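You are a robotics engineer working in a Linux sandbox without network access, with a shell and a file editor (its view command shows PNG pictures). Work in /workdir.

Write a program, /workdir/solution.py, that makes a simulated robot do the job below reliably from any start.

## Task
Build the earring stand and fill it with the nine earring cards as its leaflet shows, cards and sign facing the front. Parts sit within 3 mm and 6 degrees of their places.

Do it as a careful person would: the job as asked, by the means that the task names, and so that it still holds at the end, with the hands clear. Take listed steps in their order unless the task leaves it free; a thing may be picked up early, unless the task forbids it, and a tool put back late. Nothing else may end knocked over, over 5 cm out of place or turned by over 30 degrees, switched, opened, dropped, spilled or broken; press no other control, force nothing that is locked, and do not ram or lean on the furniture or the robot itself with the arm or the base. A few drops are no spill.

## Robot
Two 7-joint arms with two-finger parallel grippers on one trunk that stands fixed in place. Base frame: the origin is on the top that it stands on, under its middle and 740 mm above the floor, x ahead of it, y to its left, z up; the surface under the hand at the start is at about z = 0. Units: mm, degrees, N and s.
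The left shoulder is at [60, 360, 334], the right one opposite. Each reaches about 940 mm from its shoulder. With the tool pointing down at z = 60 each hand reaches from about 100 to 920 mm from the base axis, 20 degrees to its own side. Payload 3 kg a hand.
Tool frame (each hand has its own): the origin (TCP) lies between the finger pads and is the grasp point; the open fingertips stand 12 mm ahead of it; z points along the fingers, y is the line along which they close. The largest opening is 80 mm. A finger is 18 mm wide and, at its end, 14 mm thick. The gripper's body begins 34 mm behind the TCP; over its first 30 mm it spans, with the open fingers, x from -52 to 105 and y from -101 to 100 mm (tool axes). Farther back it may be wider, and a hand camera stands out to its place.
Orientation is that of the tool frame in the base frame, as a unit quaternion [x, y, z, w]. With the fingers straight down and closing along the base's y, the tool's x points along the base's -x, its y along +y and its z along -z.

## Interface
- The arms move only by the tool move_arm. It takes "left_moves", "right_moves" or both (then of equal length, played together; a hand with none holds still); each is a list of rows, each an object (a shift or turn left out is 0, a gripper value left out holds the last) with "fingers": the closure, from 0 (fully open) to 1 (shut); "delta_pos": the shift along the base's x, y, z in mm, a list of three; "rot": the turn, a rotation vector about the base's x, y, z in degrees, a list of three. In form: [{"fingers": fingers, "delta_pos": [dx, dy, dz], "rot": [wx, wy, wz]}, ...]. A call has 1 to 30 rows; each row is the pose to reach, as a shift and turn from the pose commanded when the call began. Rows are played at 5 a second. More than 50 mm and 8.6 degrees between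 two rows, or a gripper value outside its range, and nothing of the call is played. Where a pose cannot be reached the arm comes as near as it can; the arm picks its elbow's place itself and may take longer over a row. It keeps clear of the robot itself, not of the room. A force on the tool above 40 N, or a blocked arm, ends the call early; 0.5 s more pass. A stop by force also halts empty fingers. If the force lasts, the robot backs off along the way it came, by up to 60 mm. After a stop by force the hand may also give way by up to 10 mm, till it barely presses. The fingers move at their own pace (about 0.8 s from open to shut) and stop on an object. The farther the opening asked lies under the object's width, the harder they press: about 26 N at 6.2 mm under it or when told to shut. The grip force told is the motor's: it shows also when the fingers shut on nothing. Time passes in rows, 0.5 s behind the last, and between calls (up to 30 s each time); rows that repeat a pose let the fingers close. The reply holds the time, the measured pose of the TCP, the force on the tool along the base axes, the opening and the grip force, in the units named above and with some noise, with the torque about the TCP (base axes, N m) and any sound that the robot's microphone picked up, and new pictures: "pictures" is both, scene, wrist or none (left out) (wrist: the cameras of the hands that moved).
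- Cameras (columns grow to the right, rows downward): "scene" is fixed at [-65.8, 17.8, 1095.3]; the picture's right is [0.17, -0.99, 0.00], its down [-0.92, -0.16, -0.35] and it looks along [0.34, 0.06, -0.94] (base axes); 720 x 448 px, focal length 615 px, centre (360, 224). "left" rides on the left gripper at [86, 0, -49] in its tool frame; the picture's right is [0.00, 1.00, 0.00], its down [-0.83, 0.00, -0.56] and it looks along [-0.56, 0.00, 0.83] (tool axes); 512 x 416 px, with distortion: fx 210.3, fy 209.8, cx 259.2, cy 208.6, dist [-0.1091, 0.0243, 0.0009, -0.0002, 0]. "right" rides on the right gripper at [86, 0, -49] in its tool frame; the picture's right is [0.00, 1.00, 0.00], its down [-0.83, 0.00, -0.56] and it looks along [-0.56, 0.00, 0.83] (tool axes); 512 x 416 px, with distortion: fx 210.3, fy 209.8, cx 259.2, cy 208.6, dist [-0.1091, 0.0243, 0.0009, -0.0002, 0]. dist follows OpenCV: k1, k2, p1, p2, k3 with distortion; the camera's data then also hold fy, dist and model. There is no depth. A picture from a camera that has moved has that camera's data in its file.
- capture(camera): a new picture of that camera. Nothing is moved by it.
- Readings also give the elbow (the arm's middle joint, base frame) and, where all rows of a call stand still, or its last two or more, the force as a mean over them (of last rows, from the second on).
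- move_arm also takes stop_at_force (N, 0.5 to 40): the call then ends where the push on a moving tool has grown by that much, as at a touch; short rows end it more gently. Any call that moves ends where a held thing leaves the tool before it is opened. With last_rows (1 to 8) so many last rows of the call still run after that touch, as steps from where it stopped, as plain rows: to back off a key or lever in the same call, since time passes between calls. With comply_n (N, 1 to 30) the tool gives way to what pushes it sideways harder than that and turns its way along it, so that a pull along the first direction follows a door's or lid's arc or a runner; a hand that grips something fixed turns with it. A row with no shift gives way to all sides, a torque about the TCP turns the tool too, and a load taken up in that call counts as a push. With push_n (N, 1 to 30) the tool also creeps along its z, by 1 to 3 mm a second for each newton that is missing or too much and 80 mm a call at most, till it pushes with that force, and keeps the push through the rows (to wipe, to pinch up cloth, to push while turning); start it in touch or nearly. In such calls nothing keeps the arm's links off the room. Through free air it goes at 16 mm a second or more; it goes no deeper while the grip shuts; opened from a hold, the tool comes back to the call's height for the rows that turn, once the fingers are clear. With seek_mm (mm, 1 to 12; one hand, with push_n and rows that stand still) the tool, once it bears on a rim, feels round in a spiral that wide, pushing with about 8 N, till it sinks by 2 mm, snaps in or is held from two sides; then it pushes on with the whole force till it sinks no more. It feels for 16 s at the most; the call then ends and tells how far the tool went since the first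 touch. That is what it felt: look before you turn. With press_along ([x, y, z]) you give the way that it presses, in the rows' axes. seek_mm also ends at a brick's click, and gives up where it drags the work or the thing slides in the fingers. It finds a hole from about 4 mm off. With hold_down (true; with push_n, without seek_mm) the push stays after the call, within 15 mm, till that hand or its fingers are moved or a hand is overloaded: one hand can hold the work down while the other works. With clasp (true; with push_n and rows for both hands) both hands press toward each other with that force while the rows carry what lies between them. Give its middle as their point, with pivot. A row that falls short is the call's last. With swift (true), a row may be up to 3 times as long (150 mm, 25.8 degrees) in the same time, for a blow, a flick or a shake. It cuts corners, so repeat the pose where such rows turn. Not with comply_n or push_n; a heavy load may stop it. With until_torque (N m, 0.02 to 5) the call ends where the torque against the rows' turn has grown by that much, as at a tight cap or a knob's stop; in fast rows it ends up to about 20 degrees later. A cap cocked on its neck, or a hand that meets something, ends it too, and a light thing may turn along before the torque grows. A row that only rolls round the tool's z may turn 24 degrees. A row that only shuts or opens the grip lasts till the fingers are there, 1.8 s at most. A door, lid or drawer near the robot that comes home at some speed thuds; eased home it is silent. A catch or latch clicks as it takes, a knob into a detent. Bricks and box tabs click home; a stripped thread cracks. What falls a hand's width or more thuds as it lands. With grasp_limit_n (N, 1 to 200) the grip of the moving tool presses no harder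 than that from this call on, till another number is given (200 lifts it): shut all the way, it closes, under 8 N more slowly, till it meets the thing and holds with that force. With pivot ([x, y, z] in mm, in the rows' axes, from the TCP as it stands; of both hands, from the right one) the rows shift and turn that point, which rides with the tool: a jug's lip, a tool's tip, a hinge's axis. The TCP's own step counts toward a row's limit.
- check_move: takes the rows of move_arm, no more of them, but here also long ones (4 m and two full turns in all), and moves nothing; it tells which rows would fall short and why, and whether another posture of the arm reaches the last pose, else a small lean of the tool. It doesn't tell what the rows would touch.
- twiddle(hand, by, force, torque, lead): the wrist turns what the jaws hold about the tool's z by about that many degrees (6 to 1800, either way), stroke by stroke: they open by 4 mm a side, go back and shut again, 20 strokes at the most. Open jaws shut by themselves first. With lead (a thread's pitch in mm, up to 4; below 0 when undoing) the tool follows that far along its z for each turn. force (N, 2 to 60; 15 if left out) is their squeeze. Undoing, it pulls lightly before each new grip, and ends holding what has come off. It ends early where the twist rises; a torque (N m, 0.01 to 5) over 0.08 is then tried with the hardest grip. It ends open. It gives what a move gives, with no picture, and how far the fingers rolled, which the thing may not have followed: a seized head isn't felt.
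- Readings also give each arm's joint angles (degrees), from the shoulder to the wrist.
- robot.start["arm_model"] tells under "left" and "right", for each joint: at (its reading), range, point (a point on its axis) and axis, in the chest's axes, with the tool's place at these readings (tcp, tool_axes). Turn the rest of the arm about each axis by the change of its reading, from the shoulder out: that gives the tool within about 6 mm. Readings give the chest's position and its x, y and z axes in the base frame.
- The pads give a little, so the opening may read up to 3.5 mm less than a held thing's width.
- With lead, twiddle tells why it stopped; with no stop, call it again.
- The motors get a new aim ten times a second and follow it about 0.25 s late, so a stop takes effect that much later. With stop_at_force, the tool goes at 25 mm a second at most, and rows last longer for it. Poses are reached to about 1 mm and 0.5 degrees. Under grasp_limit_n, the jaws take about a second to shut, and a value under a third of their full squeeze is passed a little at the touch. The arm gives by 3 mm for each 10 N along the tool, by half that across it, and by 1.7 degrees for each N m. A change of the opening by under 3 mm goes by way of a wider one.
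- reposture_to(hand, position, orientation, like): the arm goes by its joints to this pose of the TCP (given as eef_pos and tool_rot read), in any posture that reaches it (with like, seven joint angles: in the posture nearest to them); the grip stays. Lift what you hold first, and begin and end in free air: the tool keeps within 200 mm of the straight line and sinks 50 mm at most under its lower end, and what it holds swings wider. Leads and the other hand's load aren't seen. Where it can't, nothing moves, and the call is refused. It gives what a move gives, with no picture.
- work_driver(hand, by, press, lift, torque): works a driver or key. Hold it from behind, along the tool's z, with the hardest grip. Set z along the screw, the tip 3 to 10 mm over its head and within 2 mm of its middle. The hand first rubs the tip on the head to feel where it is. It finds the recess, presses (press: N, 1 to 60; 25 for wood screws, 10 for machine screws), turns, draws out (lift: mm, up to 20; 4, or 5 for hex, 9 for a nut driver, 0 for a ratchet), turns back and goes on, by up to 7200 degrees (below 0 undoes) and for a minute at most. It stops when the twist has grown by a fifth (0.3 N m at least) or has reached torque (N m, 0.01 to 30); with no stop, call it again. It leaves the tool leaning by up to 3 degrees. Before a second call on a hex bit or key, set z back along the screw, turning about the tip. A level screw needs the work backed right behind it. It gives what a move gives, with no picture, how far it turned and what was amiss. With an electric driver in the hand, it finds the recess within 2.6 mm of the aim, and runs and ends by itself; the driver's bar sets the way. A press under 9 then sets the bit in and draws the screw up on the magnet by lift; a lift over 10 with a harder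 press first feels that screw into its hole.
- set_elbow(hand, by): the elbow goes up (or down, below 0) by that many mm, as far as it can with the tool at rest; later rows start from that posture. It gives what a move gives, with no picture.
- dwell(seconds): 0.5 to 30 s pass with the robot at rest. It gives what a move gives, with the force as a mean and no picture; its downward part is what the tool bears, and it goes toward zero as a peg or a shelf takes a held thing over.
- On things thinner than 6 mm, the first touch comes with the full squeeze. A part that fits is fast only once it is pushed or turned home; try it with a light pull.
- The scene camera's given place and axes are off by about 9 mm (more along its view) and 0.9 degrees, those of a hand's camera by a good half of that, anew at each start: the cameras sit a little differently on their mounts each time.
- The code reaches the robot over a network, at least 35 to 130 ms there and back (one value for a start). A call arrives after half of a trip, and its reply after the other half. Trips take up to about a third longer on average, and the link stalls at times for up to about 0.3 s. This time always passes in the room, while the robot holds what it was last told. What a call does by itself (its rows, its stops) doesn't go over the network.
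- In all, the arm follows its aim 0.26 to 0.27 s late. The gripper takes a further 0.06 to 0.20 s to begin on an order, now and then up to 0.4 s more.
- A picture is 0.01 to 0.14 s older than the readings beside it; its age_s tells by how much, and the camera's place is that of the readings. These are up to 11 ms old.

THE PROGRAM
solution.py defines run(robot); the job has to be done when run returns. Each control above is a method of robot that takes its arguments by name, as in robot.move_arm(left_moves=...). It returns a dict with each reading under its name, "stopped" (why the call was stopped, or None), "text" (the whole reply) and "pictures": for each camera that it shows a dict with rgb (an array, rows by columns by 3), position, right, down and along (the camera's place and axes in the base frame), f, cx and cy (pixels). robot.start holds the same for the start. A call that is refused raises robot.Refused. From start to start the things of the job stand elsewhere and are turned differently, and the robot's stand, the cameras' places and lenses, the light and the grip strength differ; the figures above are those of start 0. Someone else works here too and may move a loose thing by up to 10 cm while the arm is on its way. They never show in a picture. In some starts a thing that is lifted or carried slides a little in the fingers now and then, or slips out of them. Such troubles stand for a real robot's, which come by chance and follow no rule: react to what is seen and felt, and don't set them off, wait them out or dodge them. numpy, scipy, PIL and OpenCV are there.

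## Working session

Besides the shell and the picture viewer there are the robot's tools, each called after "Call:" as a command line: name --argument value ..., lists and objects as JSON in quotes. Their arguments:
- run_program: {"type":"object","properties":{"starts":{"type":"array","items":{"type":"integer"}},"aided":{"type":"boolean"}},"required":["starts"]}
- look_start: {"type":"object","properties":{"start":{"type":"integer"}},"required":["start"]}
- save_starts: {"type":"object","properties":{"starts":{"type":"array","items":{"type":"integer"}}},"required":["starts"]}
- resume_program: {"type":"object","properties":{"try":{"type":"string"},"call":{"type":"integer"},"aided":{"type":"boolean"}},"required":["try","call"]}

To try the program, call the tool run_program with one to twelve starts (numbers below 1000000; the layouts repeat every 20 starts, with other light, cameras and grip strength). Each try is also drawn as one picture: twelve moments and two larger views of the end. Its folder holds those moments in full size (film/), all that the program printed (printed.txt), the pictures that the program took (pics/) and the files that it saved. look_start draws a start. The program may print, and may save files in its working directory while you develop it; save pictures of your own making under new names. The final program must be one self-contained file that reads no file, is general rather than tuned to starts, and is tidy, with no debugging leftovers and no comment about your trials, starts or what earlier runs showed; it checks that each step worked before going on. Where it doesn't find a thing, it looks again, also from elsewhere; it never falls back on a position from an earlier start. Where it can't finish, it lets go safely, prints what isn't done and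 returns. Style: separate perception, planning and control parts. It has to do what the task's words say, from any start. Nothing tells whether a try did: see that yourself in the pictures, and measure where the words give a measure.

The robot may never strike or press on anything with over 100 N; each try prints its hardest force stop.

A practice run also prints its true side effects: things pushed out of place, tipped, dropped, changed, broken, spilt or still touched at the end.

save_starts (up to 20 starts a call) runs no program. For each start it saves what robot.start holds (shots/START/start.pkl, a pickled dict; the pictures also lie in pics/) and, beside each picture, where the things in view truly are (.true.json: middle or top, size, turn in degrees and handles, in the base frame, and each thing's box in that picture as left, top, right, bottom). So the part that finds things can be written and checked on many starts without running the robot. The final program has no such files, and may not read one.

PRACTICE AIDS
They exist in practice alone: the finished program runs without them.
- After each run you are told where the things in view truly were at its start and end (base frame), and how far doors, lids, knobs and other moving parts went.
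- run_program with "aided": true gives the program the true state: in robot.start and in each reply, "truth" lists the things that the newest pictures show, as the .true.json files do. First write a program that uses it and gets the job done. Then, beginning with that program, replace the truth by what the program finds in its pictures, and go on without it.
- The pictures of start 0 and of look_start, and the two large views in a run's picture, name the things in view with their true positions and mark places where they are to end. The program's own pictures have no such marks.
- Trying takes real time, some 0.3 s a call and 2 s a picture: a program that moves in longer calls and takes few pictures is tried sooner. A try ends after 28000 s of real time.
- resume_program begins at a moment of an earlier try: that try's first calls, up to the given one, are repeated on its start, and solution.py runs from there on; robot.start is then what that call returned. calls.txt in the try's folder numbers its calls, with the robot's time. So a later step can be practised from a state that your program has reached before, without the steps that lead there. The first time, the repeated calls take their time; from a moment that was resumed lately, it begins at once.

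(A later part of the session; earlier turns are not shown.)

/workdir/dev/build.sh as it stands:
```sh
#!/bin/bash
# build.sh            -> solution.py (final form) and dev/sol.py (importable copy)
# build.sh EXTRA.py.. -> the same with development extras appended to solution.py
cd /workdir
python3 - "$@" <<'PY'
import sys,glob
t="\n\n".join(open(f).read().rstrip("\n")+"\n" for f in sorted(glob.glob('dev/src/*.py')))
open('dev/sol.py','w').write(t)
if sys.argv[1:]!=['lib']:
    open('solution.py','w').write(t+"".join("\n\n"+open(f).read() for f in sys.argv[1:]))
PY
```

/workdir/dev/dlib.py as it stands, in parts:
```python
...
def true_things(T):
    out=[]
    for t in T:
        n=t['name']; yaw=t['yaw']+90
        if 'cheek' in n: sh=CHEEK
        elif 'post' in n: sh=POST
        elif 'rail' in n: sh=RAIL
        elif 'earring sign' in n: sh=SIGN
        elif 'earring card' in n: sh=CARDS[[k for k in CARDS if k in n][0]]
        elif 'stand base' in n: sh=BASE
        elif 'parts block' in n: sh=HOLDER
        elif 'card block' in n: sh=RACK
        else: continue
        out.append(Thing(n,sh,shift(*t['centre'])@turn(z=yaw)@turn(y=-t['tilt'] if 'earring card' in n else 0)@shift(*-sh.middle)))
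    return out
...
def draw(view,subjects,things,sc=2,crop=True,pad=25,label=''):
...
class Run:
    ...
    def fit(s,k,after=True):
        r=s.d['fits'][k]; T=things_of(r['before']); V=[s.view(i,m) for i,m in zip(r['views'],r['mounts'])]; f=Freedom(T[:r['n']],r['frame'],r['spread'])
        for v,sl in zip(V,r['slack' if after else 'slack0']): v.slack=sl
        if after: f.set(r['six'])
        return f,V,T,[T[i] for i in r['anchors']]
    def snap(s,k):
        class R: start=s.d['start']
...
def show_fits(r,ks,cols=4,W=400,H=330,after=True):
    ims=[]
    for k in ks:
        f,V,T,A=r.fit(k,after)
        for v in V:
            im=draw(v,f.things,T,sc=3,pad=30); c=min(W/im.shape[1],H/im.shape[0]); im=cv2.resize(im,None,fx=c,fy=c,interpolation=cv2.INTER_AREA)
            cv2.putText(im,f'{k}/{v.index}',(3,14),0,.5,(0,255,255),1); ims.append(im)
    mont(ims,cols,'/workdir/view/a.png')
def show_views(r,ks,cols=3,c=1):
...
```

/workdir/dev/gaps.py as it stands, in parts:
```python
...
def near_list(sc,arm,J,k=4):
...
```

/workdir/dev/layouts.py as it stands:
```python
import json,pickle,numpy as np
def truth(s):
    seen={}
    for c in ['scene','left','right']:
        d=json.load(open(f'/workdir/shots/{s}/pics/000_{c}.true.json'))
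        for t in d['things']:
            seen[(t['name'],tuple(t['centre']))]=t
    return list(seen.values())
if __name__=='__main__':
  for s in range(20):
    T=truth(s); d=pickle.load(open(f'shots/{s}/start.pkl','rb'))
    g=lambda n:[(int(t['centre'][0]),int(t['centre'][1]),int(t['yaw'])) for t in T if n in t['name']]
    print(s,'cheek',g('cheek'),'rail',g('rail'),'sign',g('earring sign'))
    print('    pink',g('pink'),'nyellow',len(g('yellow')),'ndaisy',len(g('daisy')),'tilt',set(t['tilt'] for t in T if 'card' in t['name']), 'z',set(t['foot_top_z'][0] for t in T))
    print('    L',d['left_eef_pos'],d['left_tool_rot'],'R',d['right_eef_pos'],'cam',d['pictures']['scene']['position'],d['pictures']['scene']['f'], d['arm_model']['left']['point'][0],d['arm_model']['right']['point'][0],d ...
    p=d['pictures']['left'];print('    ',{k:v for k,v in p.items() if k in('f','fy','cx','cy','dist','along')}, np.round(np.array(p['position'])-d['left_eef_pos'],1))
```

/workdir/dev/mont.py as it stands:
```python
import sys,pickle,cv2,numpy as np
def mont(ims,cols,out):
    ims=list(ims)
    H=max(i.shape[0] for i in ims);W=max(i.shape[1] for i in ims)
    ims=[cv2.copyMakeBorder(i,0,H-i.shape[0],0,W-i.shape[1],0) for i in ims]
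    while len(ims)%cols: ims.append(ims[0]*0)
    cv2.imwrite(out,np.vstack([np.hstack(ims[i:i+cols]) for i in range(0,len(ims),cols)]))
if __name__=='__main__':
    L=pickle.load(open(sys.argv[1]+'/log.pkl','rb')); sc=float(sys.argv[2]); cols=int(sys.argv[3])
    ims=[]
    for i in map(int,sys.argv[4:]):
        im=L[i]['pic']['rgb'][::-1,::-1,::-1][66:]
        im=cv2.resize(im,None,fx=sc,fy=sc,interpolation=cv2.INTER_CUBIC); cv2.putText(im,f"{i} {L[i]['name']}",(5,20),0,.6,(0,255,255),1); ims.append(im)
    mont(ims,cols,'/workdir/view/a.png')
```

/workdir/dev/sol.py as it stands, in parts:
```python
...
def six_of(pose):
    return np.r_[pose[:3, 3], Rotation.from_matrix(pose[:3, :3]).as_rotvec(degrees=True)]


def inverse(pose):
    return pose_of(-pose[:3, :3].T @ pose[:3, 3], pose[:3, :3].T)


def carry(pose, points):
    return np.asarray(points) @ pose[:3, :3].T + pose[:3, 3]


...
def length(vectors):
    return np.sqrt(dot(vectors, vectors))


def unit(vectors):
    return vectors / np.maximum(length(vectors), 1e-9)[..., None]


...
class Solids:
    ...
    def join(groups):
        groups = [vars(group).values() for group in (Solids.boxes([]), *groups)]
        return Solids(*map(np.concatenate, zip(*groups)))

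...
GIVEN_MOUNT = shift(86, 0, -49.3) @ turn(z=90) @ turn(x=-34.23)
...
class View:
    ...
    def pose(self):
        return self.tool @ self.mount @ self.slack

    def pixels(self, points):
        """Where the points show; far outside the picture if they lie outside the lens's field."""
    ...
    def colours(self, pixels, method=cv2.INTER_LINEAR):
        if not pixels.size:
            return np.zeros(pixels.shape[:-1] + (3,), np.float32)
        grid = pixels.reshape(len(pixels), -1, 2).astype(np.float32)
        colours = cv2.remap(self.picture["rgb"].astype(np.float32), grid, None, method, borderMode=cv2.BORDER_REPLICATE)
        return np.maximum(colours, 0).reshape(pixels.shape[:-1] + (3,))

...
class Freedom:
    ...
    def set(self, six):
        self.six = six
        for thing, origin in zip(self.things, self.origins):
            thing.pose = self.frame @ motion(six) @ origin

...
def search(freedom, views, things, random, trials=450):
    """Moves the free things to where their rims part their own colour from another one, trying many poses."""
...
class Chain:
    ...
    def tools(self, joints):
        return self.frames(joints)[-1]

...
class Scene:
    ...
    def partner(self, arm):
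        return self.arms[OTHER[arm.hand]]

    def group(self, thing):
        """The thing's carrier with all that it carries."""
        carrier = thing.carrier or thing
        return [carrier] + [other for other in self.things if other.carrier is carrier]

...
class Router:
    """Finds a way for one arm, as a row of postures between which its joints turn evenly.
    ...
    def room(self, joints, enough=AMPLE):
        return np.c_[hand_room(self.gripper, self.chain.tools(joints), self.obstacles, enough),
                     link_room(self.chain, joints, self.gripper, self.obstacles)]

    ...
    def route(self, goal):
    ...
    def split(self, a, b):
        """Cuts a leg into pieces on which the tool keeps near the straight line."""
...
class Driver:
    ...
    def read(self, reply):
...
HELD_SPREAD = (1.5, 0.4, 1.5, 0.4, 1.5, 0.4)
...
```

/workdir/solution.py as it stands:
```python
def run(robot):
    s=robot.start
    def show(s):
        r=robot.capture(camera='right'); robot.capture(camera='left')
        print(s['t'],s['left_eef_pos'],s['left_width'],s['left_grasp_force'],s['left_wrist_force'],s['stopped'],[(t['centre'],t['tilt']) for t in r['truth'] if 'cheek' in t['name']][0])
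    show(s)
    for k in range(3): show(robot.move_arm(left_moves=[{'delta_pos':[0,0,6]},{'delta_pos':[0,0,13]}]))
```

```bash
cd /workdir; sed -n '/== middle card on the bottom/,/FINAL/p' runs/017_start3/dbg.txt | cut -c1-150 | head -30; grep REFUSED runs/017_start31/dbg.txt | sed 's/reposture_to.*\(left\|right\) \[/\1 [/' | head -15;  grep REFUSED runs/017_start31/dbg.txt | head -1
```

```text
== middle card on the bottom rail call 413 t 674.5 snap 18
REFUSED 417 reposture_to it found no way there; nothing moved right [50.5, 7.8, 3.0, 119.2, -13.0, 17.3, -8.4] [38.5, 63.7, 52.8, 77.2, -59.1, 49.5, 2
 plan daisy card [265.62 394.06 5. ] right grasp [0. 0. 67.] [0. 0.28 -0.96] 0.0 cost 2.3 [42. 67. 46. 75. -59. 44. 23.]
 SEEN 74 card 0.8 133 0.72
 fit103 card block [74] [0.11 -0.34 -0. -0. -0. 0.26] agree 0.79 doubt 0.74
 glide 424 r togo [0.53 -0.43 -0.6 ] off [-0.53 0.43 0.6 ] [-0.14 0.1 -0. ] F [-0.2, -0.3, 0.4] w 21.9
 grip True 1.4 F [-0.2, 0.1, -0.4]
 fit104 base [76, 75] [0.15 -0.06 0. 0. -0. -0.03] agree 0.77 doubt 0.50
 fit105 daisy card [76, 75] [-0. 0.18 0.82 0.16 0.67 0.55] agree 0.94 doubt 1.36
 MARK daisy card [np.float64(0.21969696969696972), None]
 glide 437 r togo [1.14 -0.01 0.49] off [-1.14 0.01 -0.49] [0.07 0.15 -0.25] F [-0.9, -0.6, -0.4] w 1.4
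 glide 438 r TOUCH togo [2.53 -0.21 -11.09] off [-1.15 0.21 -0.14] [0.07 0.15 -0.25] F [-0.2, 0.7, 0.3] w 1.4
 circle off [0.05 0.11 0.66] F [0.0, 0.3, -0.8]
 glide 440 r TOUCH togo [1.33 -0.11 -9.69] off [0.05 0.11 0.26] [0.07 0.15 -0.25] F [-0.8, -0.6, -0.1] w 1.4
 fit106 base [77, 78] [-0.27 0.01 0. 0. -0. -0.04] agree 0.75 doubt 0.50
 fit107 daisy card [77, 78] [0.07 -0.13 0.54 0.15 0.47 0.1 ] agree 0.94 doubt 1.58
 MARK daisy card [np.float64(0.19230769230769232), None]
 glide 444 r togo [-0.94 0.05 -0.39] off [0.94 -0.05 0.39] [-0.07 -0.03 0.01] F [-0.3, -0.1, 0.5] w 1.4
 glide 445 r TOUCH togo [1.05 -0.65 -9.18] off [0.08 0.65 0.01] [0.01 -0.11 0. ] F [-0.3, 0.1, 0.1] w 1.4
 circle off [-0.12 0.35 1.31] F [0.3, 0.1, 1.9]
 glide 447 r TOUCH togo [1.15 -0.15 -7.88] off [-0.02 0.15 0.51] [0.01 -0.11 0. ] F [0.6, -0.1, -0.1] w 1.4
 fit108 base [79, 80] [-0.15 -0.01 0. 0. -0. -0.06] agree 0.75 doubt 0.50
 fit109 daisy card [79, 80] [-0.31 0.01 0.22 0.13 0.21 0.16] agree 0.91 doubt 1.39
 MARK daisy card [np.float64(0.20610687022900762), None]
 glide 451 r togo [0.67 0.75 0.53] off [-0.67 -0.75 -0.53] [-0.26 -0.11 -0.14] F [0.6, -0.6, -0.1] w 1.4
 glide 452 r TOUCH togo [1.06 -0.75 -8.86] off [0.02 0.75 0. ] [-0.17 -0.19 -0.15] F [0.4, 0.6, 0.6] w 1.4
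 circle off [0.12 -0.05 0.3 ] F [1.4, -0.4, 0.8]
 glide 454 r TOUCH togo [1.66 0.35 -7.16] off [-0.58 -0.35 0.1 ] [-0.26 -0.11 -0.14] F [0.6, 0.9, 0.1] w 1.4
 fit110 base [81, 82] [0.31 0.04 0. 0. -0. 0.04] agree 0.78 doubt 0.50
 fit111 daisy card [81, 82] [0.02 -0.06 0.29 0.07 0.27 0.03] agree 0.92 doubt 1.53
REFUSED 87 left [-0.9, 13.9, 71.1, 106.8, -67.2, 75.5, -47.0] [13.9, 38.6, 71.6, 123.7, -62.7, 63.0, -49.0]
REFUSED 89 left [-3.3, 13.4, 74.0, 104.6, -66.1, 77.1, -49.5] [13.9, 38.6, 71.6, 123.7, -62.7, 63.0, -49.0]
REFUSED 91 left [-5.4, 12.2, 77.2, 98.7, -63.7, 80.7, -55.3] [13.9, 38.6, 71.6, 123.7, -62.7, 63.0, -49.0]
REFUSED 93 left [2.4, 13.8, 74.0, 83.5, -64.0, 90.5, -65.1] [16.4, 40.9, 68.2, 123.6, -65.7, 61.8, -47.0]
REFUSED 95 left [13.0, 16.6, 67.8, 72.0, -66.9, 97.1, -71.0] [16.4, 40.9, 68.2, 123.6, -65.7, 61.8, -47.0]
REFUSED 96 left [13.0, 16.6, 67.8, 72.0, -66.9, 97.1, -71.0] [13.3, 47.4, 73.0, 123.1, -71.0, 67.4, -45.0]
REFUSED 98 left [15.7, 21.6, 72.2, 65.2, -74.0, 103.0, -73.3] [13.3, 47.4, 73.0, 123.1, -71.0, 67.4, -45.0]
REFUSED 100 left [48.5, 22.3, 33.2, 43.8, -66.3, 104.2, -85.1] [11.5, 44.5, 75.6, 123.2, -67.3, 67.9, -47.0]
REFUSED 102 left [29.5, 33.9, 55.4, 83.4, -67.5, 86.4, -65.7] [11.5, 44.5, 75.6, 123.2, -67.3, 67.9, -47.0]
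REFUSED 104 left [26.4, 36.9, 63.1, 80.5, -71.5, 91.7, -66.9] [11.5, 44.5, 75.6, 123.2, -67.3, 67.9, -47.0]
REFUSED 105 left [26.4, 36.9, 63.1, 80.5, -71.5, 91.7, -66.9] [11.5, 44.5, 75.6, 123.2, -67.3, 67.9, -47.0]
REFUSED 107 left [10.8, 36.9, 70.7, 83.6, -70.9, 90.1, -63.2] [13.3, 47.4, 73.0, 123.1, -71.0, 67.4, -45.0]
REFUSED 109 left [15.1, 33.8, 67.5, 76.2, -67.3, 93.2, -68.7] [11.5, 44.5, 75.6, 123.2, -67.3, 67.9, -47.0]
REFUSED 111 left [23.9, 30.7, 58.1, 66.3, -62.6, 96.0, -75.3] [11.5, 44.5, 75.6, 123.2, -67.3, 67.9, -47.0]
REFUSED 113 left [30.3, 30.0, 50.9, 60.2, -60.1, 97.6, -78.9] [11.5, 44.5, 75.6, 123.2, -67.3, 67.9, -47.0]
REFUSED 87 reposture_to it found no way there; nothing moved left [-0.9, 13.9, 71.1, 106.8, -67.2, 75.5, -47.0] [13.9, 38.6, 71.6, 123.7, -62.7, 63.0, -49.0]
```

```bash
cd /workdir; dev/py - <<'E'
from dlib import *
ims=[]
for n,ks in(('17_10',(98,100)),('17_3',(105,107))):
    r=Run(n)
    for k in ks:
        f,V,T,A=r.fit(k)
        for v in V:
            im=draw(v,f.things,T,sc=3,pad=45); c=min(400/im.shape[1],400/im.shape[0]); im=cv2.resize(im,None,fx=c,fy=c,interpolation=cv2.INTER_AREA)
            cv2.putText(im,f'{k}/{v.index}',(3,14),0,.5,(0,255,255),1); ims.append(im)
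mont(ims,4,'view/a.png')
E
```

```text
(no output)
```

View /workdir/view/a.png

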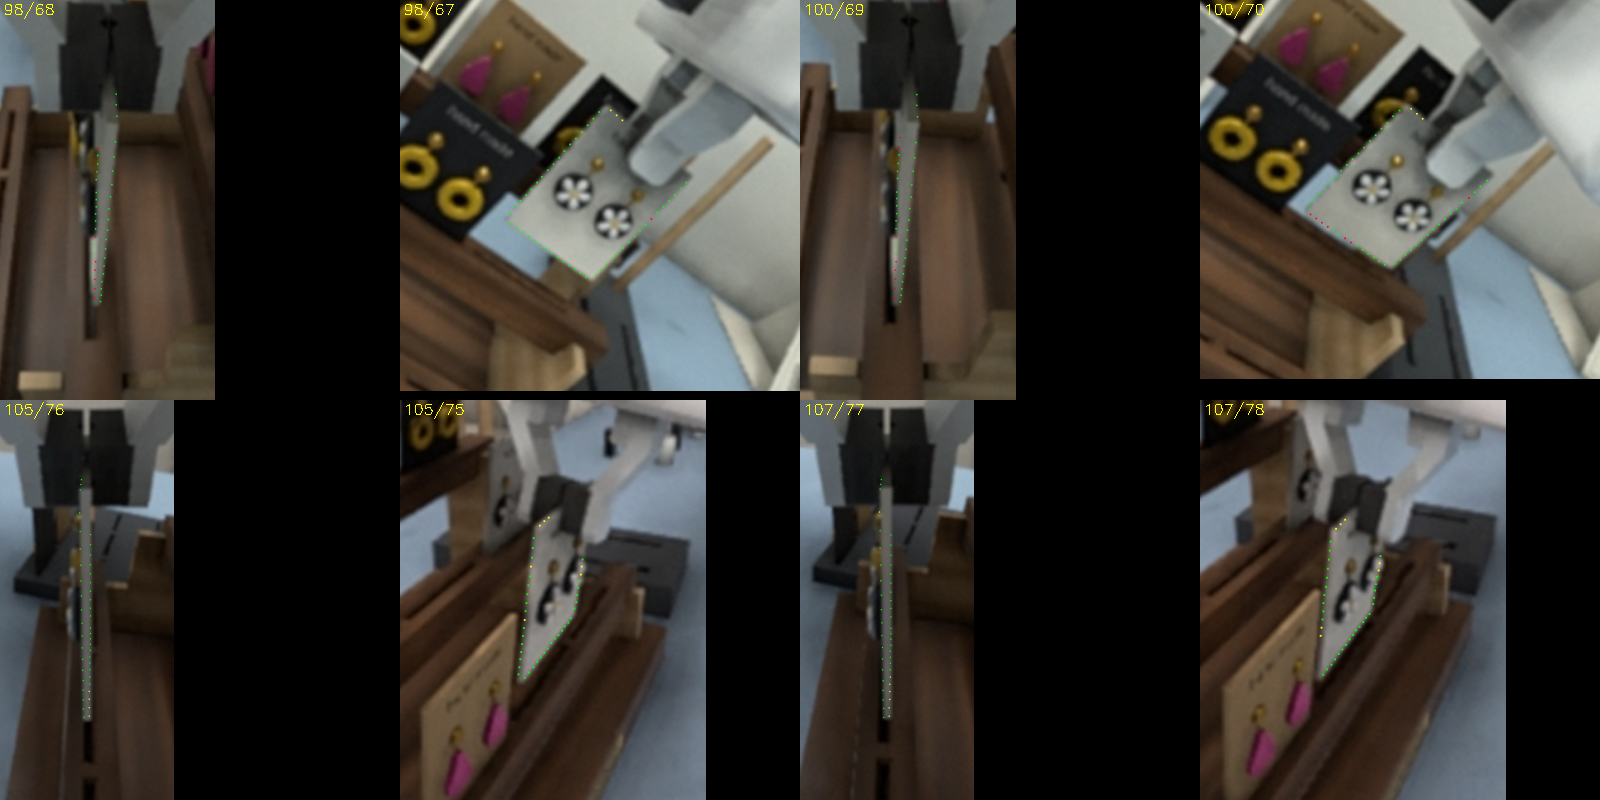

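```bash
cd /workdir; dev/py - <<'E'
from dlib import *
from gaps import near_list
import re,collections
r=Run('17_17'); last=None
for k,T in r.d['truth']:
    c=[tuple(t['centre']) for t in T if 'rail' in t['name'] and t['centre'][1]<-320]
    if c and c!=last: print(k,r.d['views'][k]['call'],c); last=c
    elif c: print(k,end=' ')
print([l.strip() for l in open(r.dir+'/dbg.txt') if l.startswith('==')][:6])
sc,_,_=Run('17_31').snap(2); a=sc.arms['left']
for j in ([13.9, 38.6, 71.6, 123.7, -62.7, 63.0, -49.0],[16.4, 40.9, 68.2, 123.6, -65.7, 61.8, -47.0],[13.3, 47.4, 73.0, 123.1, -71.0, 67.4, -45.0]): print(a.chain.tools(j)[0][:3,3],near_list(sc,a,np.array(j)))
st=collections.defaultdict(collections.Counter)
for d in glob.glob('runs/01[567]_*'):
    for blk in open(d+'/dbg.txt').read().split('== ')[1:]:
        kind=re.search('cheek|card|rail|post|sign',blk).group(0)
        if 'grip True' in blk and 'SLIP' not in blk: st[kind][blk.count('circle off')]+=1
for k,v in st.items(): print(k,sorted(v.items()))
# all refusals: nearest things
seen=set()
for d in sorted(glob.glob('runs/017_*')):
    r=Run('17_'+d.split('start')[1]); sn=0
    for l in open(d+'/dbg.txt'):
        m=re.search(r'snap (\d+)',l)
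        if m: sn=int(m.group(1))
        m=re.match(r'REFUSED (\d+).* (left|right) (\[.*\]) (\[.*\])',l)
        if m:
            j=np.array(eval(m.group(4))); key=(d,tuple((j/25).round()))
            if key in seen or r.startno in(3,4,17): continue
            seen.add(key); sc,_,_=r.snap(sn); a=sc.arms[m.group(2)]; o=sc.partner(a); o.joints=o.parked
            print(r.startno,m.group(1),m.group(2)[0],j.round(),near_list(sc,a,j,3))
E
```

```text
0 4 [(359.0, -385.0, 10.0)]
1 2 3 4 5 6 7 8 9 10 11 12 13 14 15 16 17 18 19 20 21 22 23 24 25 26 27 28 29 30 31 32 33 34 35 36 173 [(446.0, -342.0, 10.0)]
37 38 ['== left cheek call 55 t 101.9 snap 0', '== right cheek call 84 t 150.5 snap 1', '== bottom rail call 113 t 200.0 snap 2', '== middle rail call 140 t 253.7 snap 5', '== top rail call 166 t 299.4 snap 6', '== left card on the top rail call 200 t 354.1 snap 9']
[ 181.24 -170.25  165.07] h2~Osh:5 w~mast:13 l20~Osh:17 l65~Osh:21
[ 180.88 -169.89  139.64] w~mast:16 l-35~Osh:17 l20~Osh:17 h2~Osh:26
[ 180.57 -170.23  139.92] l-35~Osh:17 l20~Osh:17 w~mast:20 h2~Osh:26
cheek [(0, 30), (1, 2), (7, 1)]
rail [(0, 34), (1, 1)]
card [(0, 52), (1, 3), (2, 1), (4, 1), (6, 1), (7, 2)]
post [(0, 9), (1, 3)]
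sign [(0, 4), (2, 1)]
16 189 l [ -97.   50.   77.  165. -117.  -27.  117.] f70~sh:24 w~sh:33 f140~sh:33
16 191 l [ -88.   68.   52.  160. -125.  -16.  101.] w~foot2:42 w~foot1:46 w~foot3:57
21 122 l [  35.  -48.  -22.  136.   68.   36. -100.] f140~up80:148 f140~up160:156 f140~up240:167
26 201 l [ -98.   48.   78.  165. -115.  -29.  117.] f70~sh:20 w~sh:30 f140~sh:30
31 87 l [ 14.  39.  72. 124. -63.  63. -49.] h2~Osh:5 w~mast:13 l20~Osh:18
31 93 l [ 16.  41.  68. 124. -66.  62. -47.] w~mast:16 l-35~Osh:18 l20~Osh:18
31 100 l [ 12.  44.  76. 123. -67.  68. -47.] h2~Osh:5 w~mast:16 l20~Osh:18
8 227 l [ -94.   44.   88.  163. -119.  -24.   83.] f70~sh:29 f140~sh:37 w~sh:38
8 240 l [ -88.   52.   73.  165. -116.  -16.   67.] f70~sh:23 w~sh:33 f140~sh:33
9 187 r [ -40.  -23.   -4.  166. -100.   69.  -16.] f140~up80:32 f70~up80:59 f140~up160:66
```

```bash
cd /workdir; dev/py - <<'E'
from dlib import *
import re
for d in sorted(glob.glob('runs/01[567]_*')):
    r=None
    for blk in open(d+'/dbg.txt').read().split('== ')[1:]:
        if 'card' in blk.split('\n')[0] and 'grip True' in blk and '017_start16' not in d:
            n=blk.count('circle off')
            if n==0: continue
            r=r or Run(d[6:8]+'_'+d.split('start')[1])
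            k=int(re.search(r'fit(\d+) \w+ card',blk).group(1)); f,V,T,A=r.fit(k); c=f.things[0]
            eyes=[carry(inverse(c.pose),v.pose[:3,3]).round() for v in V]
            print('##',d[5:],blk.split(' call')[0],n,eyes)
            if n<7:
              for l in blk.split('grip True')[1].split('\n')[1:]:
                if re.match(r' fit\d+ \w+ card',l): print('   ',l[:90])
                elif 'TOUCH' in l: print('     ',re.sub(r'glide \d+ . TOUCH|\] \[.*','',l),end=';')
E
```

```text
## 017_start10 right card on the middle rail 6 [array([ -5., -90., 117.]), array([-205.,   85.,   91.])]
     fit98 daisy card [68, 67] [-0.14 -1.16 0.08 0.24 0.23 1.73] agree 0.87 doubt 0.76
        togo [-2.32 -0.41 -11.45] off [-0.23 0.41 0.05;        togo [-2.82 -0.01 -9.95] off [0.27 0.01 0.35;     fit100 daisy card [69, 70] [-0.01 -0.07 0.54 -0.05 -0.1 0.1 ] agree 0.79 doubt 0.80
        togo [-2. -0.65 -9.12] off [-0.06 0.65 0.01;        togo [-2.1 -0.15 -8.82] off [0.04 0.15 1.51;     fit102 daisy card [71, 72] [0.03 0. -0.32 -0.03 -0.1 0.14] agree 0.84 doubt 0.72
        togo [-2.31 0.29 -9.23] off [0.22 -0.29 -0.05;        togo [-2.31 -0.31 -8.73] off [0.22 0.31 1.25;     fit104 daisy card [73, 74] [0.02 -0.04 -0.07 -0.01 0.04 0.07] agree 0.85 doubt 0.67
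        togo [-2.01 -0.5 -9.3 ] off [-0.07 0.5 0.02;        togo [-2.41 -0.7 -8.8 ] off [0.33 0.7 1.32;     fit106 daisy card [75, 76] [0.04 -0.01 0.02 -0.21 0.21 0.04] agree 0.85 doubt 0.71
        togo [-2.63 -0.68 -8.99] off [0.59 0.67 -0.13;        togo [-2.13 -0.38 -8.59] off [0.09 0.37 1.27;     fit108 daisy card [77, 78] [0.03 -0.06 0.09 -0.03 -0.03 0.09] agree 0.84 doubt 0.70
        togo [-2.7 -0.73 -10.6 ] off [0.3 0.73 -0.07;        togo [-3.7 -0.33 -10.6 ] off [1.3 0.33 1.73;## 017_start26 right card on the bottom rail 1 [array([  6., -84.,  96.]), array([-63., 171., 154.])]
     fit115 drop card [83, 82] [0.05 0.02 0.49 0.1 0.86 0.21] agree 0.90 doubt 1.47
        togo [0.47 0.13 -9.6 ] off [0.69 -0.12 0.09;        togo [0.27 0.03 -2.6 ] off [0.12 -0.02 0.02;     fit117 drop card [84, 85] [-0.16 -0.12 0.02 0.49 -1.95 -0.23] agree 0.84 doubt 1.16
## 017_start3 left card on the middle rail 1 [array([  2., -93., 102.]), array([-39., 130.,  31.])]
     fit87 daisy card [58, 57] [-0.87 0.21 0.11 0.15 0.16 0.47] agree 0.89 doubt 0.87
        togo [-3. -0.06 -10.26] off [0.61 0.07 -0.14;        togo [-0.3 -0.66 -1.46] off [-0.1 0.66 0.03;     fit89 daisy card [59, 60] [0.07 0.37 -0.12 -0.37 -2.07 -0.67] agree 0.83 doubt 0.75
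## 017_start3 middle card on the bottom rail 7 [array([  2., -95.,  89.]), array([-64., 171., 153.])]
## 017_start4 right card on the top rail 4 [array([ -3., -84., 134.]), array([-162.,   36.,   74.])]
     fit86 hoop card [53, 52] [-1.07 -0.97 -0.51 -0.81 0.16 1.7 ] agree 0.87 doubt 0.70
        togo [-0.57 -0.58 -10.14] off [0.06 0.58 -0. ;        togo [-0.27 -0.78 -9.54] off [-0.24 0.78 1.2 ;     fit88 hoop card [54, 55] [0.05 -0.23 0.23 0.27 0.03 -0.13] agree 0.84 doubt 0.51
        togo [-0.3 0.1 -9.14] off [-0.16 -0.1 0.01;        togo [-1.3 0.3 -7.44] off [0.84 -0.3 0.11;     fit90 hoop card [56, 57] [0.13 0.1 -0.14 0.1 0.06 -0.03] agree 0.91 doubt 0.51
        togo [-1.16 -0.56 -9.79] off [0.67 0.56 -0.03;        togo [-1.16 -0.46 -9.49] off [0.67 0.46 1.47;     fit92 hoop card [58, 59] [-0.13 0.02 0.01 0.05 0.14 -0.1 ] agree 0.89 doubt 0.51
        togo [-0.71 -0.64 -9.76] off [0.22 0.64 -0.01;        togo [0.39 -0.14 -1.66] off [-0.49 0.14 0.03;     fit94 hoop card [60, 61] [0.02 0.27 0.56 -0.2 -1.66 -0.07] agree 0.93 doubt 0.58
## 017_start8 middle card on the bottom rail 1 [array([  2., -93., 119.]), array([-54.,  98., 142.])]
     fit92 daisy card [63, 62] [-0.61 0.05 -0.46 -0.08 -0.23 0.42] agree 0.94 doubt 0.92
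        togo [1.86 -0.11 -12.23] off [-0.36 0.11 -0.04;        togo [0.86 -0.41 -3.33] off [-0.38 0.41 -0.05;     fit94 daisy card [64, 65] [0.16 0.01 0. 0.05 0.32 0.23] agree 0.91 doubt 0.98
     fit96 daisy card [66, 67] [-0.51 0.04 0.31 -0.08 -1.29 0.32] agree 0.94 doubt 0.87
## 017_start8 right card on the bottom rail 2 [array([  2., -80., 122.]), array([-118.,   65.,  198.])]
     fit99 drop card [70, 69] [0.03 -0.05 3.35 0.12 0.37 0.18] agree 0.94 doubt 0.99
        togo [0.56 -0.15 -3.67] off [-0.11 0.15 -0.01;        togo [0.16 -0.45 -3.57] off [0.29 0.45 1.69;     fit101 drop card [71, 72] [0.14 0.07 1.89 -0.16 0.19 -0.01] agree 0.89 doubt 0.95
        togo [0.61 -0.68 -8.68] off [0.45 0.68 0.06;     fit103 drop card [73, 74] [-0.4 0.12 0.17 -0.03 -1.33 0.67] agree 0.90 doubt 0.86
```

```bash
cd /workdir; dev/py - <<'E'
from dlib import *
import re
ims=[]
for n in ('17_10','17_4','17_26','17_8','17_3'):
    r=Run(n); rows={'left':[],'right':[]}; last=None
    for k,f in enumerate(r.d['fits']):
        if np.allclose(f['spread'],HELD_SPREAD):
            if last!=k-2: rows[r.d['views'][f['views'][0]]['hand']].append('%s %.1f/%.1f/%.1f'%(f['before'][0][0][:2],*f['six'][[1,3,5]]))
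            last=k
    for h in rows: print(n,h[0],six_of(inverse(GIVEN_MOUNT)@r.mounts[h]).round(1),' | '.join(rows[h]))
for n,k in(('17_10',98),('17_4',86)):
    r=Run(n)
    for after in(False,True):
        f,V,T,A=r.fit(k,after); v=V[0]
        im=draw(v,f.things,T,sc=6,pad=22); ims.append(im[:800])
mont(ims,4,'view/a.png')
E
```

```text
17_10 l [-3.6 -0.7 -5.3 -0.5  0.  -0.1] ho -0.0/-0.0/-0.1
17_10 r [ 6.7 -1.8 -4.   0.3 -0.2 -0.4] ch -0.2/-0.1/-0.0 | ch 0.0/-0.0/-0.1 | ra -0.1/-0.1/-0.1 | ra 0.2/0.1/-0.1 | ra -0.0/-0.1/0.3 | ho -0.3/-0.1/0.0 | dr -0.4/-0.1/-0.2 | ho -0.3/-0.0/-0.2 | da -0.6/-0.1/0.1 | da -1.2/0.2/1.7
17_4 l [-0.9  3.   2.6  0.   0.1  0.1] ch -0.2/0.0/-0.1 | ch -0.2/0.0/-0.0
17_4 r [ 3.4 -1.3 -7.8  0.5  0.2  0.2] ra -0.3/-0.1/-0.1 | ra -0.3/-0.1/0.0 | ra -0.3/0.1/-0.0 | ho -0.8/0.0/0.9 | dr -0.5/0.2/0.1 | ho -1.0/-0.8/1.7 | da -0.5/0.1/0.2 | ho -1.0/-0.1/1.2 | da -0.3/-0.0/0.0 | dr -0.5/-0.1/0.3
17_26 l [ 0.1  1.8 -5.6  0.4 -0.2  0.2] ch -0.2/-0.5/-0.1 | ch -0.1/-0.1/0.0 | ra -0.2/0.0/-0.0 | ho -0.3/-0.1/-0.4 | da -0.1/0.1/-0.1 | ho -0.3/-0.2/-0.4 | si -0.2/-0.1/-0.0
17_26 r [-5.3  1.6 10.8  0.1  0.5  0.6] ra 0.1/0.1/-0.1 | ra 0.1/-0.0/0.1 | ho 0.1/-0.0/0.3 | dr 0.2/0.1/0.3 | da -0.0/0.2/0.4 | dr 0.1/-0.0/0.5 | da 0.4/-0.0/0.4 | dr 0.0/0.1/0.2 | po -0.1/0.1/0.0 | po 0.1/-0.0/0.0
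17_8 l [-3.8  2.   2.7  0.4  0.  -0.2] ch -0.1/-0.6/-0.1 | ch -0.2/-0.0/-0.0 | ra -0.0/-0.3/0.1 | si -0.0/-0.1/0.1
17_8 r [-1.9  6.6  0.9 -0.1 -0.1  0.5] ra -0.2/0.1/0.1 | da -0.1/0.2/0.4 | ho -0.0/0.1/0.3 | da -0.0/0.2/0.1 | dr -0.0/0.1/0.4 | da 0.1/-0.1/0.4 | dr -0.0/0.1/0.2 | po 0.0/-0.1/0.0 | po 0.0/0.0/-0.0
17_3 l [-1.3 -0.3 -8.  -0.4  0.2 -0.1] ch 0.0/-0.1/0.1 | ch 0.1/-0.1/0.1 | ra 0.3/0.1/-0.1 | ra 0.1/-0.1/0.1 | ra 0.0/-0.1/0.1
17_3 r [-1.2 -1.2  2.3  0.4 -0.4 -0. ] ho 0.2/0.1/0.2 | dr 0.1/0.2/0.3 | ho 0.2/0.2/0.2 | da 0.2/0.2/0.5 | da 0.2/0.1/0.4 | dr 0.1/0.1/0.4 | da 0.2/0.2/0.5
```

View /workdir/view/a.png

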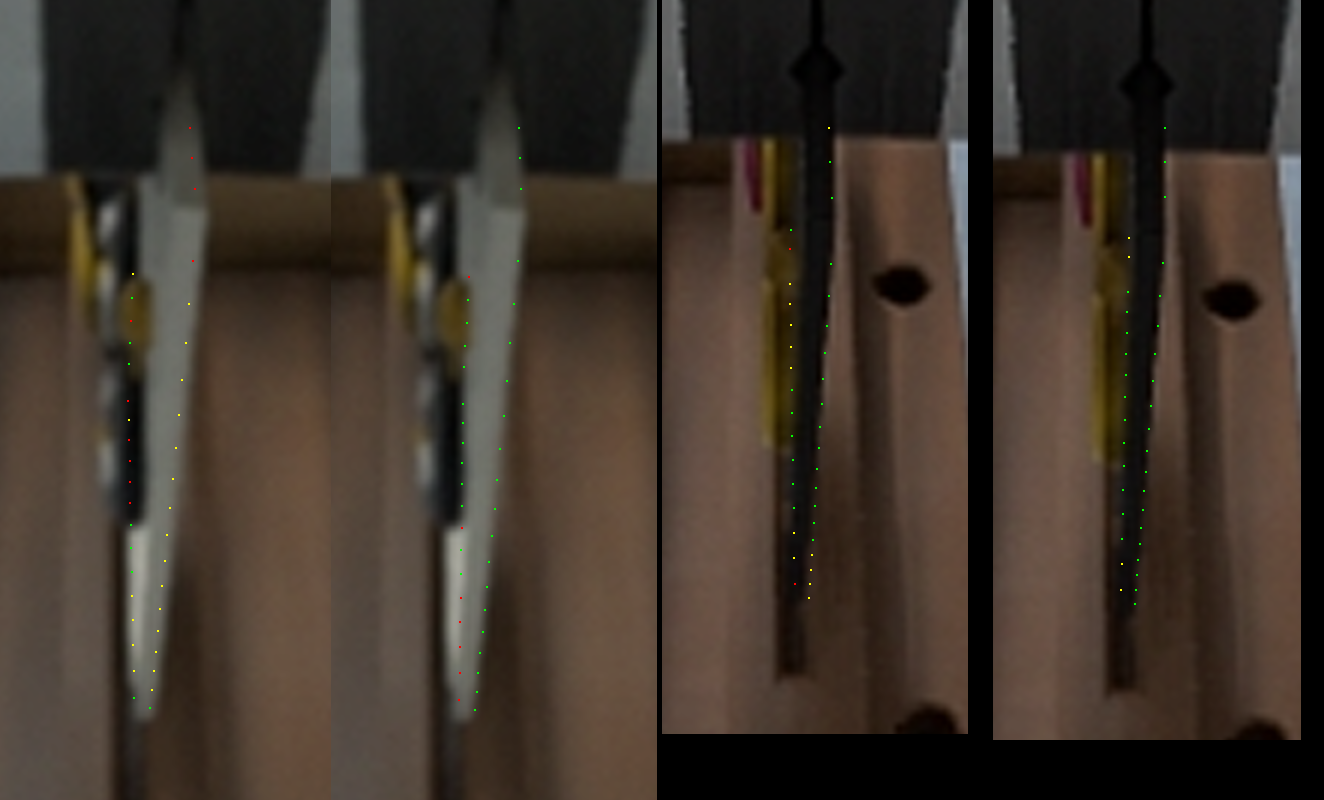

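```bash
cd /workdir; cat > dev/t8.py <<'E'
from dlib import *
import re
for d in sorted(glob.glob('runs/%s_*'%sys.argv[1])):
    r=None
    for l in open(d+'/dbg.txt'):
        m=re.match(r' NOROUTE \[(.*?)\] (\[.*\]) snap (\d+)',l)
        if not m: continue
        r=r or Run(d[6:8]+'_'+d.split('start')[1]); sc,_,p=r.snap(int(m.group(3))); s=np.array(m.group(1).split(),float); g=np.array(eval(m.group(2)))
        a=min(sc.arms.values(),key=lambda a:np.abs(a.joints-s).max()); R=Router(sc,a); t=time.time(); w=R.route(g)
        print(r.startno,m.group(3),a.hand[0],a.load and a.load.name,s,g,R.room(a.joints)[0].round(),R.room(g)[0].round(),w and len(w),'%.1fs'%(time.time()-t))
E
dev/build.sh lib; dev/py dev/t8.py 017
```

```text
10 3 l None [-38. -40.  -1. 122.  -1.  98. -29.] [145.  62. -38.  88. -26. 101. -87.] [ 30. 127.] [30. 29.] None 2.9s
10 5 l None [-38. -40.  -1. 122.  -0.  98. -29.] [152.  62. -49.  97. -23.  94. -93.] [ 30. 125.] [28. 60.] None 2.7s
10 9 l None [-38. -40.  -1. 122.  -1.  98. -29.] [   4.  -52.   53.  164. -103.  -13.   89.] [ 30. 127.] [23. 20.] 4 0.3s
17 3 r None [-38. -40.  -1. 122.  -1.  98. -29.] [145.  62. -38.  88. -25. 101. -87.] [ 30. 127.] [30. 29.] None 2.8s
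17 4 r None [-38. -40.  -1. 122.  -1.  98. -29.] [ 148.   41.  -37.  107.  -31.   89. -125.] [ 30. 127.] [30. 45.] None 3.0s
21 3 l None [-38. -40.  -1. 122.  -1.  98. -29.] [ 147.   50.  -40.   96.  -27.   90. -131.] [ 30. 127.] [25. 39.] None 2.8s
21 4 l None [-38. -40.  -1. 122.  -1.  98. -29.] [ 150.   46.  -45.  113.  -29.   77. -127.] [ 30. 127.] [30. 12.] None 2.7s
21 5 l None [-38. -40.  -1. 122.  -1.  98. -29.] [ 138.   34.  -21.  111.  -45.   88. -119.] [ 30. 127.] [30. 26.] None 3.5s
21 8 r None [ 49.   2.   2. 149. -15.  42. -27.] [ -52.   14.   33.  162. -101.    4. -101.] [18. 97.] [20. 28.] None 0.5s
21 9 r rail [ -64.   12.   47.  159. -121.    4.  -80.] [ 73.   2. -27. 143. -14.  48. -33.] [18. 27.] [ 17. 125.] None 0.2s
26 3 r None [-38. -40.  -1. 122.  -1.  98. -29.] [ 142.   40.  -30.  102.  -34.   92. -125.] [ 30. 126.] [30. 38.] None 2.4s
26 11 r None [-38. -40.  -1. 122.  -1.  98. -29.] [149.  73. -61. 103.  -8.  85. -59.] [ 30. 127.] [26.  9.] None 1.5s
26 12 r None [-38. -40.  -1. 122.  -1.  98. -29.] [ 58. -14. -26. 171. 128.  47. -67.] [ 30. 127.] [21. 33.] None 1.0s
26 13 r None [-38. -40.  -1. 122.  -1.  98. -29.] [148.  72. -55. 103. -15.  86. -97.] [ 30. 127.] [18. 10.] None 2.7s
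26 14 r None [-38. -40.  -1. 122.  -1.  98. -29.] [-77.  74.  65. 165. 133.  21. -99.] [ 30. 127.] [23.  8.] None 1.6s
26 17 l None [-38. -40.  -1. 122.  -1.  98. -29.] [ -80.   51.   86.  165.  131.    4. -107.] [ 30. 126.] [19. 11.] None 1.1s
26 18 l None [-38. -40.  -1. 122.  -1.  98. -29.] [-100.   76.   72.  166.  134.  -11. -143.] [ 30. 126.] [30.  7.] 5 0.7s
26 21 l None [-38. -40.  -2. 122.  -1.  98. -29.] [147.  75. -59.  97.  -1.  90. -17.] [ 30. 127.] [26.  9.] None 2.5s
26 22 l None [-38. -40.  -2. 122.  -1.  98. -29.] [ 146.   62.  -52.  105.  -11.   87. -135.] [ 30. 127.] [24. 10.] None 2.5s
3 2 r None [ 11. -15.  57. 164. -12. -10. -31.] [-40. -40.   0. 122.   0.  98. -30.] [26. 19.] [ 30. 122.] None 0.3s
3 4 r None [-38. -40.  -1. 122.  -1.  98. -29.] [ 147.   45.  -42.  111.  -32.   80. -127.] [ 30. 127.] [27. 16.] None 2.6s
8 3 l None [-38. -40.  -1. 122.  -1.  98. -29.] [ 142.   40.  -30.  105.  -34.   92. -123.] [ 30. 126.] [30. 37.] None 3.1s
8 4 l None [-38. -40.  -1. 122.  -1.  98. -29.] [ 155.   55.  -54.  110.  -14.   81. -135.] [ 30. 126.] [30. 15.] None 3.4s
8 5 l None [-38. -40.  -1. 122.  -1.  98. -29.] [151.  67. -47.  87. -18. 100. -93.] [ 30. 126.] [30. 58.] None 3.3s
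8 14 l None [-38. -40.  -1. 122.  -1.  98. -29.] [149.  76. -61.  99.   1.  90. -19.] [ 30. 127.] [30. 13.] None 2.4s
8 16 l None [-38. -40.  -1. 122.  -1.  98. -29.] [145.  59. -49. 104. -21.  82.  37.] [ 30. 127.] [26. 15.] None 2.5s
8 17 l None [-38. -40.  -1. 122.  -1.  98. -29.] [144.  52. -42. 110. -31.  79.  -1.] [ 30. 127.] [20. 13.] None 2.5s
9 5 r rail [ -54.   12.   35.  164. -109.    5.   95.] [ 29.  -1.  18. 150.  13.  25. -55.] [20. 25.] [ 23. 113.] 4 0.3s
```

```bash
cd /workdir; dev/py - <<'E'
from dlib import *
for n in ('17_26','15_7','17_8','17_4','17_17'):
    r=Run(n); seen={}
    for k,T in r.d['truth'][-8:]:
        for t in T:
            if t['centre'][2]>50: seen[(t['name'][:6],round(t['centre'][0]/20),round(t['centre'][1]/20))]=t
    b=r.things[0].pose[:2,3].round()
    print(n,b,' '.join('%s%s t%s y%s'%(t['name'][:3],(np.array(t['centre'])-[*b,0]).astype(int).tolist(),t['tilt'],t['yaw']) for t in sorted(seen.values(),key=lambda t:t['centre'][2]) if 'card' in t['name'] or 'rail' in t['name']).replace(', ',','))
print(t)
print(set(t['tilt'] for s in range(20) for t in truth(s) if 'earring card' in t['name']))
E
grep FINAL runs/017_start26/dbg.txt
```

```text
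17_26 [329.  29.] slo[-55,1,55] t0 y90.0 pin[-59,-57,87] t6 y-90.0 dai[-59,2,87] t6 y-90.0 pin[-59,60,87] t6 y-90.0 slo[-8,1,89] t0 y90.0 dai[-12,-57,121] t6 y-90.0 dai[-12,60,121] t6 y-90.0 yel[-12,1,121] t6 y-90.0 slo[39,1,123] t0 y-90.0 pin[35,2,155] t6 y-90.0 yel[35,61,155] t6 y-90.0
15_7 [329.  30.] slo[-55,0,55] t0 y-90.0 pin[-59,-58,87] t6 y-90.0 dai[-59,1,87] t6 y-90.0 pin[-59,59,87] t6 y-90.0 slo[-8,0,89] t0 y90.0 dai[-12,-58,121] t6 y-90.0 dai[-12,59,121] t6 y-90.0 slo[39,0,123] t0 y-90.0 yel[35,-59,155] t6 y-90.0 yel[35,59,155] t6 y-90.0 pin[35,-1,155] t6 y-90.0
17_8 [330. -20.] slo[-55,1,55] t0 y90.0 pin[-60,-58,87] t6 y-90.0 dai[-60,1,87] t6 y-90.0 pin[-60,59,87] t6 y-90.0 slo[-8,0,89] t0 y90.0 dai[-13,-59,121] t6 y-90.0 dai[-13,59,121] t6 y-90.0
17_4 [331. -70.] slo[-56,0,55] t0 y90.0 pin[-61,59,87] t6 y-90.0 slo[-9,0,89] t0 y90.0 pin[-66,60,117] t7 y-90.0 dai[-14,-59,121] t6 y-90.0 yel[-14,1,121] t6 y-90.0 dai[-14,59,121] t6 y-90.0 slo[38,0,123] t0 y90.0 yel[34,-58,155] t6 y-90.0 pin[38,0,155] t4 y-90.0
17_17 [330.  30.] slo[-55,0,55] t0 y90.0 dai[-60,1,87] t6 y-90.0 pin[-60,59,87] t6 y-90.0 slo[-8,0,89] t0 y90.0 dai[-12,-58,121] t6 y-90.0 dai[-13,60,121] t6 y-90.0 slo[39,0,123] t0 y-90.0 yel[34,-59,155] t6 y-90.0 pin[34,1,155] t6 y-90.0
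{'name': 'pink drop earring card', 'centre': [364.0, 31.0, 155.0], 'size': [50.0, 5.0, 66.0], 'yaw': -90.0, 'tilt': 6, 'foot_top_z': [122.0, 188.0]}
{4}
FINAL left cheek [0.02 -0.25 0.19 -1.3 -0.11 0.01]
FINAL right cheek [-0.29 -0.17 -0.2 -0.17 0.21 0.04]
FINAL bottom rail [0.23 1.01 0.13 -0.08 -0. 0.03]
FINAL middle rail [0.53 0.73 0.35 -0.17 -0.01 -0.03]
FINAL top rail [0.26 1.15 0.22 0.05 0.13 0.03]
FINAL left card on the top rail [0.45 1.28 0.67 -0.34 -3.81 -0.39]
FINAL middle card on the top rail [0.47 0.95 -0.5 0.64 -4.81 -0.46]
FINAL right card on the top rail [0.53 1.22 0.7 -0.07 -2.44 0.05]
FINAL left card on the middle rail [0.72 1.02 -0.17 -0.48 -4.88 0.21]
FINAL middle card on the middle rail [0.82 0.99 -0.3 -0.86 -5.17 -0.05]
FINAL right card on the middle rail [0.42 0.57 -0.07 0.43 -4.73 -0.3 ]
FINAL left card on the bottom rail [0.57 1.2 -0.32 -0.11 -6.23 -0.34]
FINAL middle card on the bottom rail [0.64 1.06 0.66 0.11 -6.07 -0.37]
FINAL right card on the bottom rail [0.47 0.92 0.01 0.5 -6.15 -0.22]
FINAL left post [0.08 0.49 -0.32 0.14 0.03 -0.01]
FINAL right post [0.18 0.25 -0.14 0.09 0.09 -0.01]
FINAL sign [0.68 0.11 0.58 -0.08 -0.32 0.17]
```

```bash
cd /workdir; dev/py - <<'E'
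from dlib import *
for n in ('17_26','17_4'):
    r=Run(n); seen={}
    for k,T in r.d['truth']:
        for t in T:
            if t['centre'][2] in (87,121,155) and 'card' in t['name']: seen.setdefault((t['centre'][2],round(t['centre'][1]/20)),[]).append((k,t['tilt'],int(t['centre'][0])))
    for key,v in seen.items(): print(n,key,' '.join('%d:%d/%d'%x for i,x in enumerate(v) if i==0 or x[1:]!=v[i-1][1:]))
    print({t['tilt'] for k,T in r.d['truth'] for t in T if t['centre'][2]<45 and 'earring card' in t['name']})
E
```

```text
17_26 (155.0, 4) 44:4/365 59:5/365 64:5/364 69:6/364
17_26 (155.0, 2) 49:6/364
17_26 (121.0, 4) 59:6/317 64:6/318 69:6/317
17_26 (121.0, 2) 64:6/317
17_26 (121.0, -1) 69:6/317
17_26 (87.0, 4) 74:6/270
17_26 (87.0, 2) 79:6/270
17_26 (87.0, -1) 84:6/270
{4, 5}
17_4 (155.0, -4) 49:6/364 54:4/369 56:6/364 58:2/368 60:4/369
17_4 (155.0, -6) 60:6/365
17_4 (121.0, -1) 65:5/317 70:6/317
17_4 (121.0, -3) 70:6/317
17_4 (121.0, -6) 75:6/317
17_4 (87.0, -1) 80:6/270
{4, 5}
```

```bash
cd /workdir; dev/py - <<'E'
from dlib import *
best={}
for n in ('17_26','17_4','17_10','17_8','15_7'):
    r=Run(n)
    for k,f in enumerate(r.d['fits']):
        name=f['before'][0][0]
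        if np.allclose(f['spread'],HELD_SPREAD) and ('card' in name or 'sign' in name):
            F,V,T,A=r.fit(k); t=F.things[0]
            for v in V:
                e=carry(inverse(t.pose),v.pose[:3,3])-t.shape.middle; q=-unit(e)[0]/length(e)
                if q>best.get(name,(0,))[0]: best[name]=(q,t,v)
                q=-unit(e)[2]/length(e)
                if name=='sign' and q>best.get('under',(0,))[0]: best['under']=(q,t,v)
ims=[]
for name,(q,t,v) in best.items():
    s=t.shape; c=.16 if 'card' in name else .3
    if name=='under': P=np.stack(np.meshgrid(np.arange(-13,13,c),np.arange(82,-82,-c),[0.],indexing='ij'),-1)[:,:,0]
    else: P=np.stack(np.meshgrid([s.low[0]-1.5*('card' in name)],np.arange(s.high[1]+2,s.low[1]-2,-c),np.arange(s.high[2]+2,-2,-c),indexing='ij'),-1)[0].transpose(1,0,2)
    im=np.clip(v.colours(v.pixels(carry(t.pose,P)),cv2.INTER_CUBIC)*1.2,0,255).astype('u1')[...,::-1].copy()
    im[(np.abs((P[...,1]+5)%10-5)<c)&(np.abs((P[...,0 if name=='under' else 2]+5)%10-5)<c)]=(0,255,0); ims.append(im); print(name,q)
ims.sort(key=lambda i:i.shape[1]); mont(ims,3,'view/a.png')
E
```

```text
hoop card 0.005545055282296695
drop card 0.004068657613963567
daisy card 0.0045254121973275635
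sign 0.0034322005889788547
under 0.0006674311360854016
```

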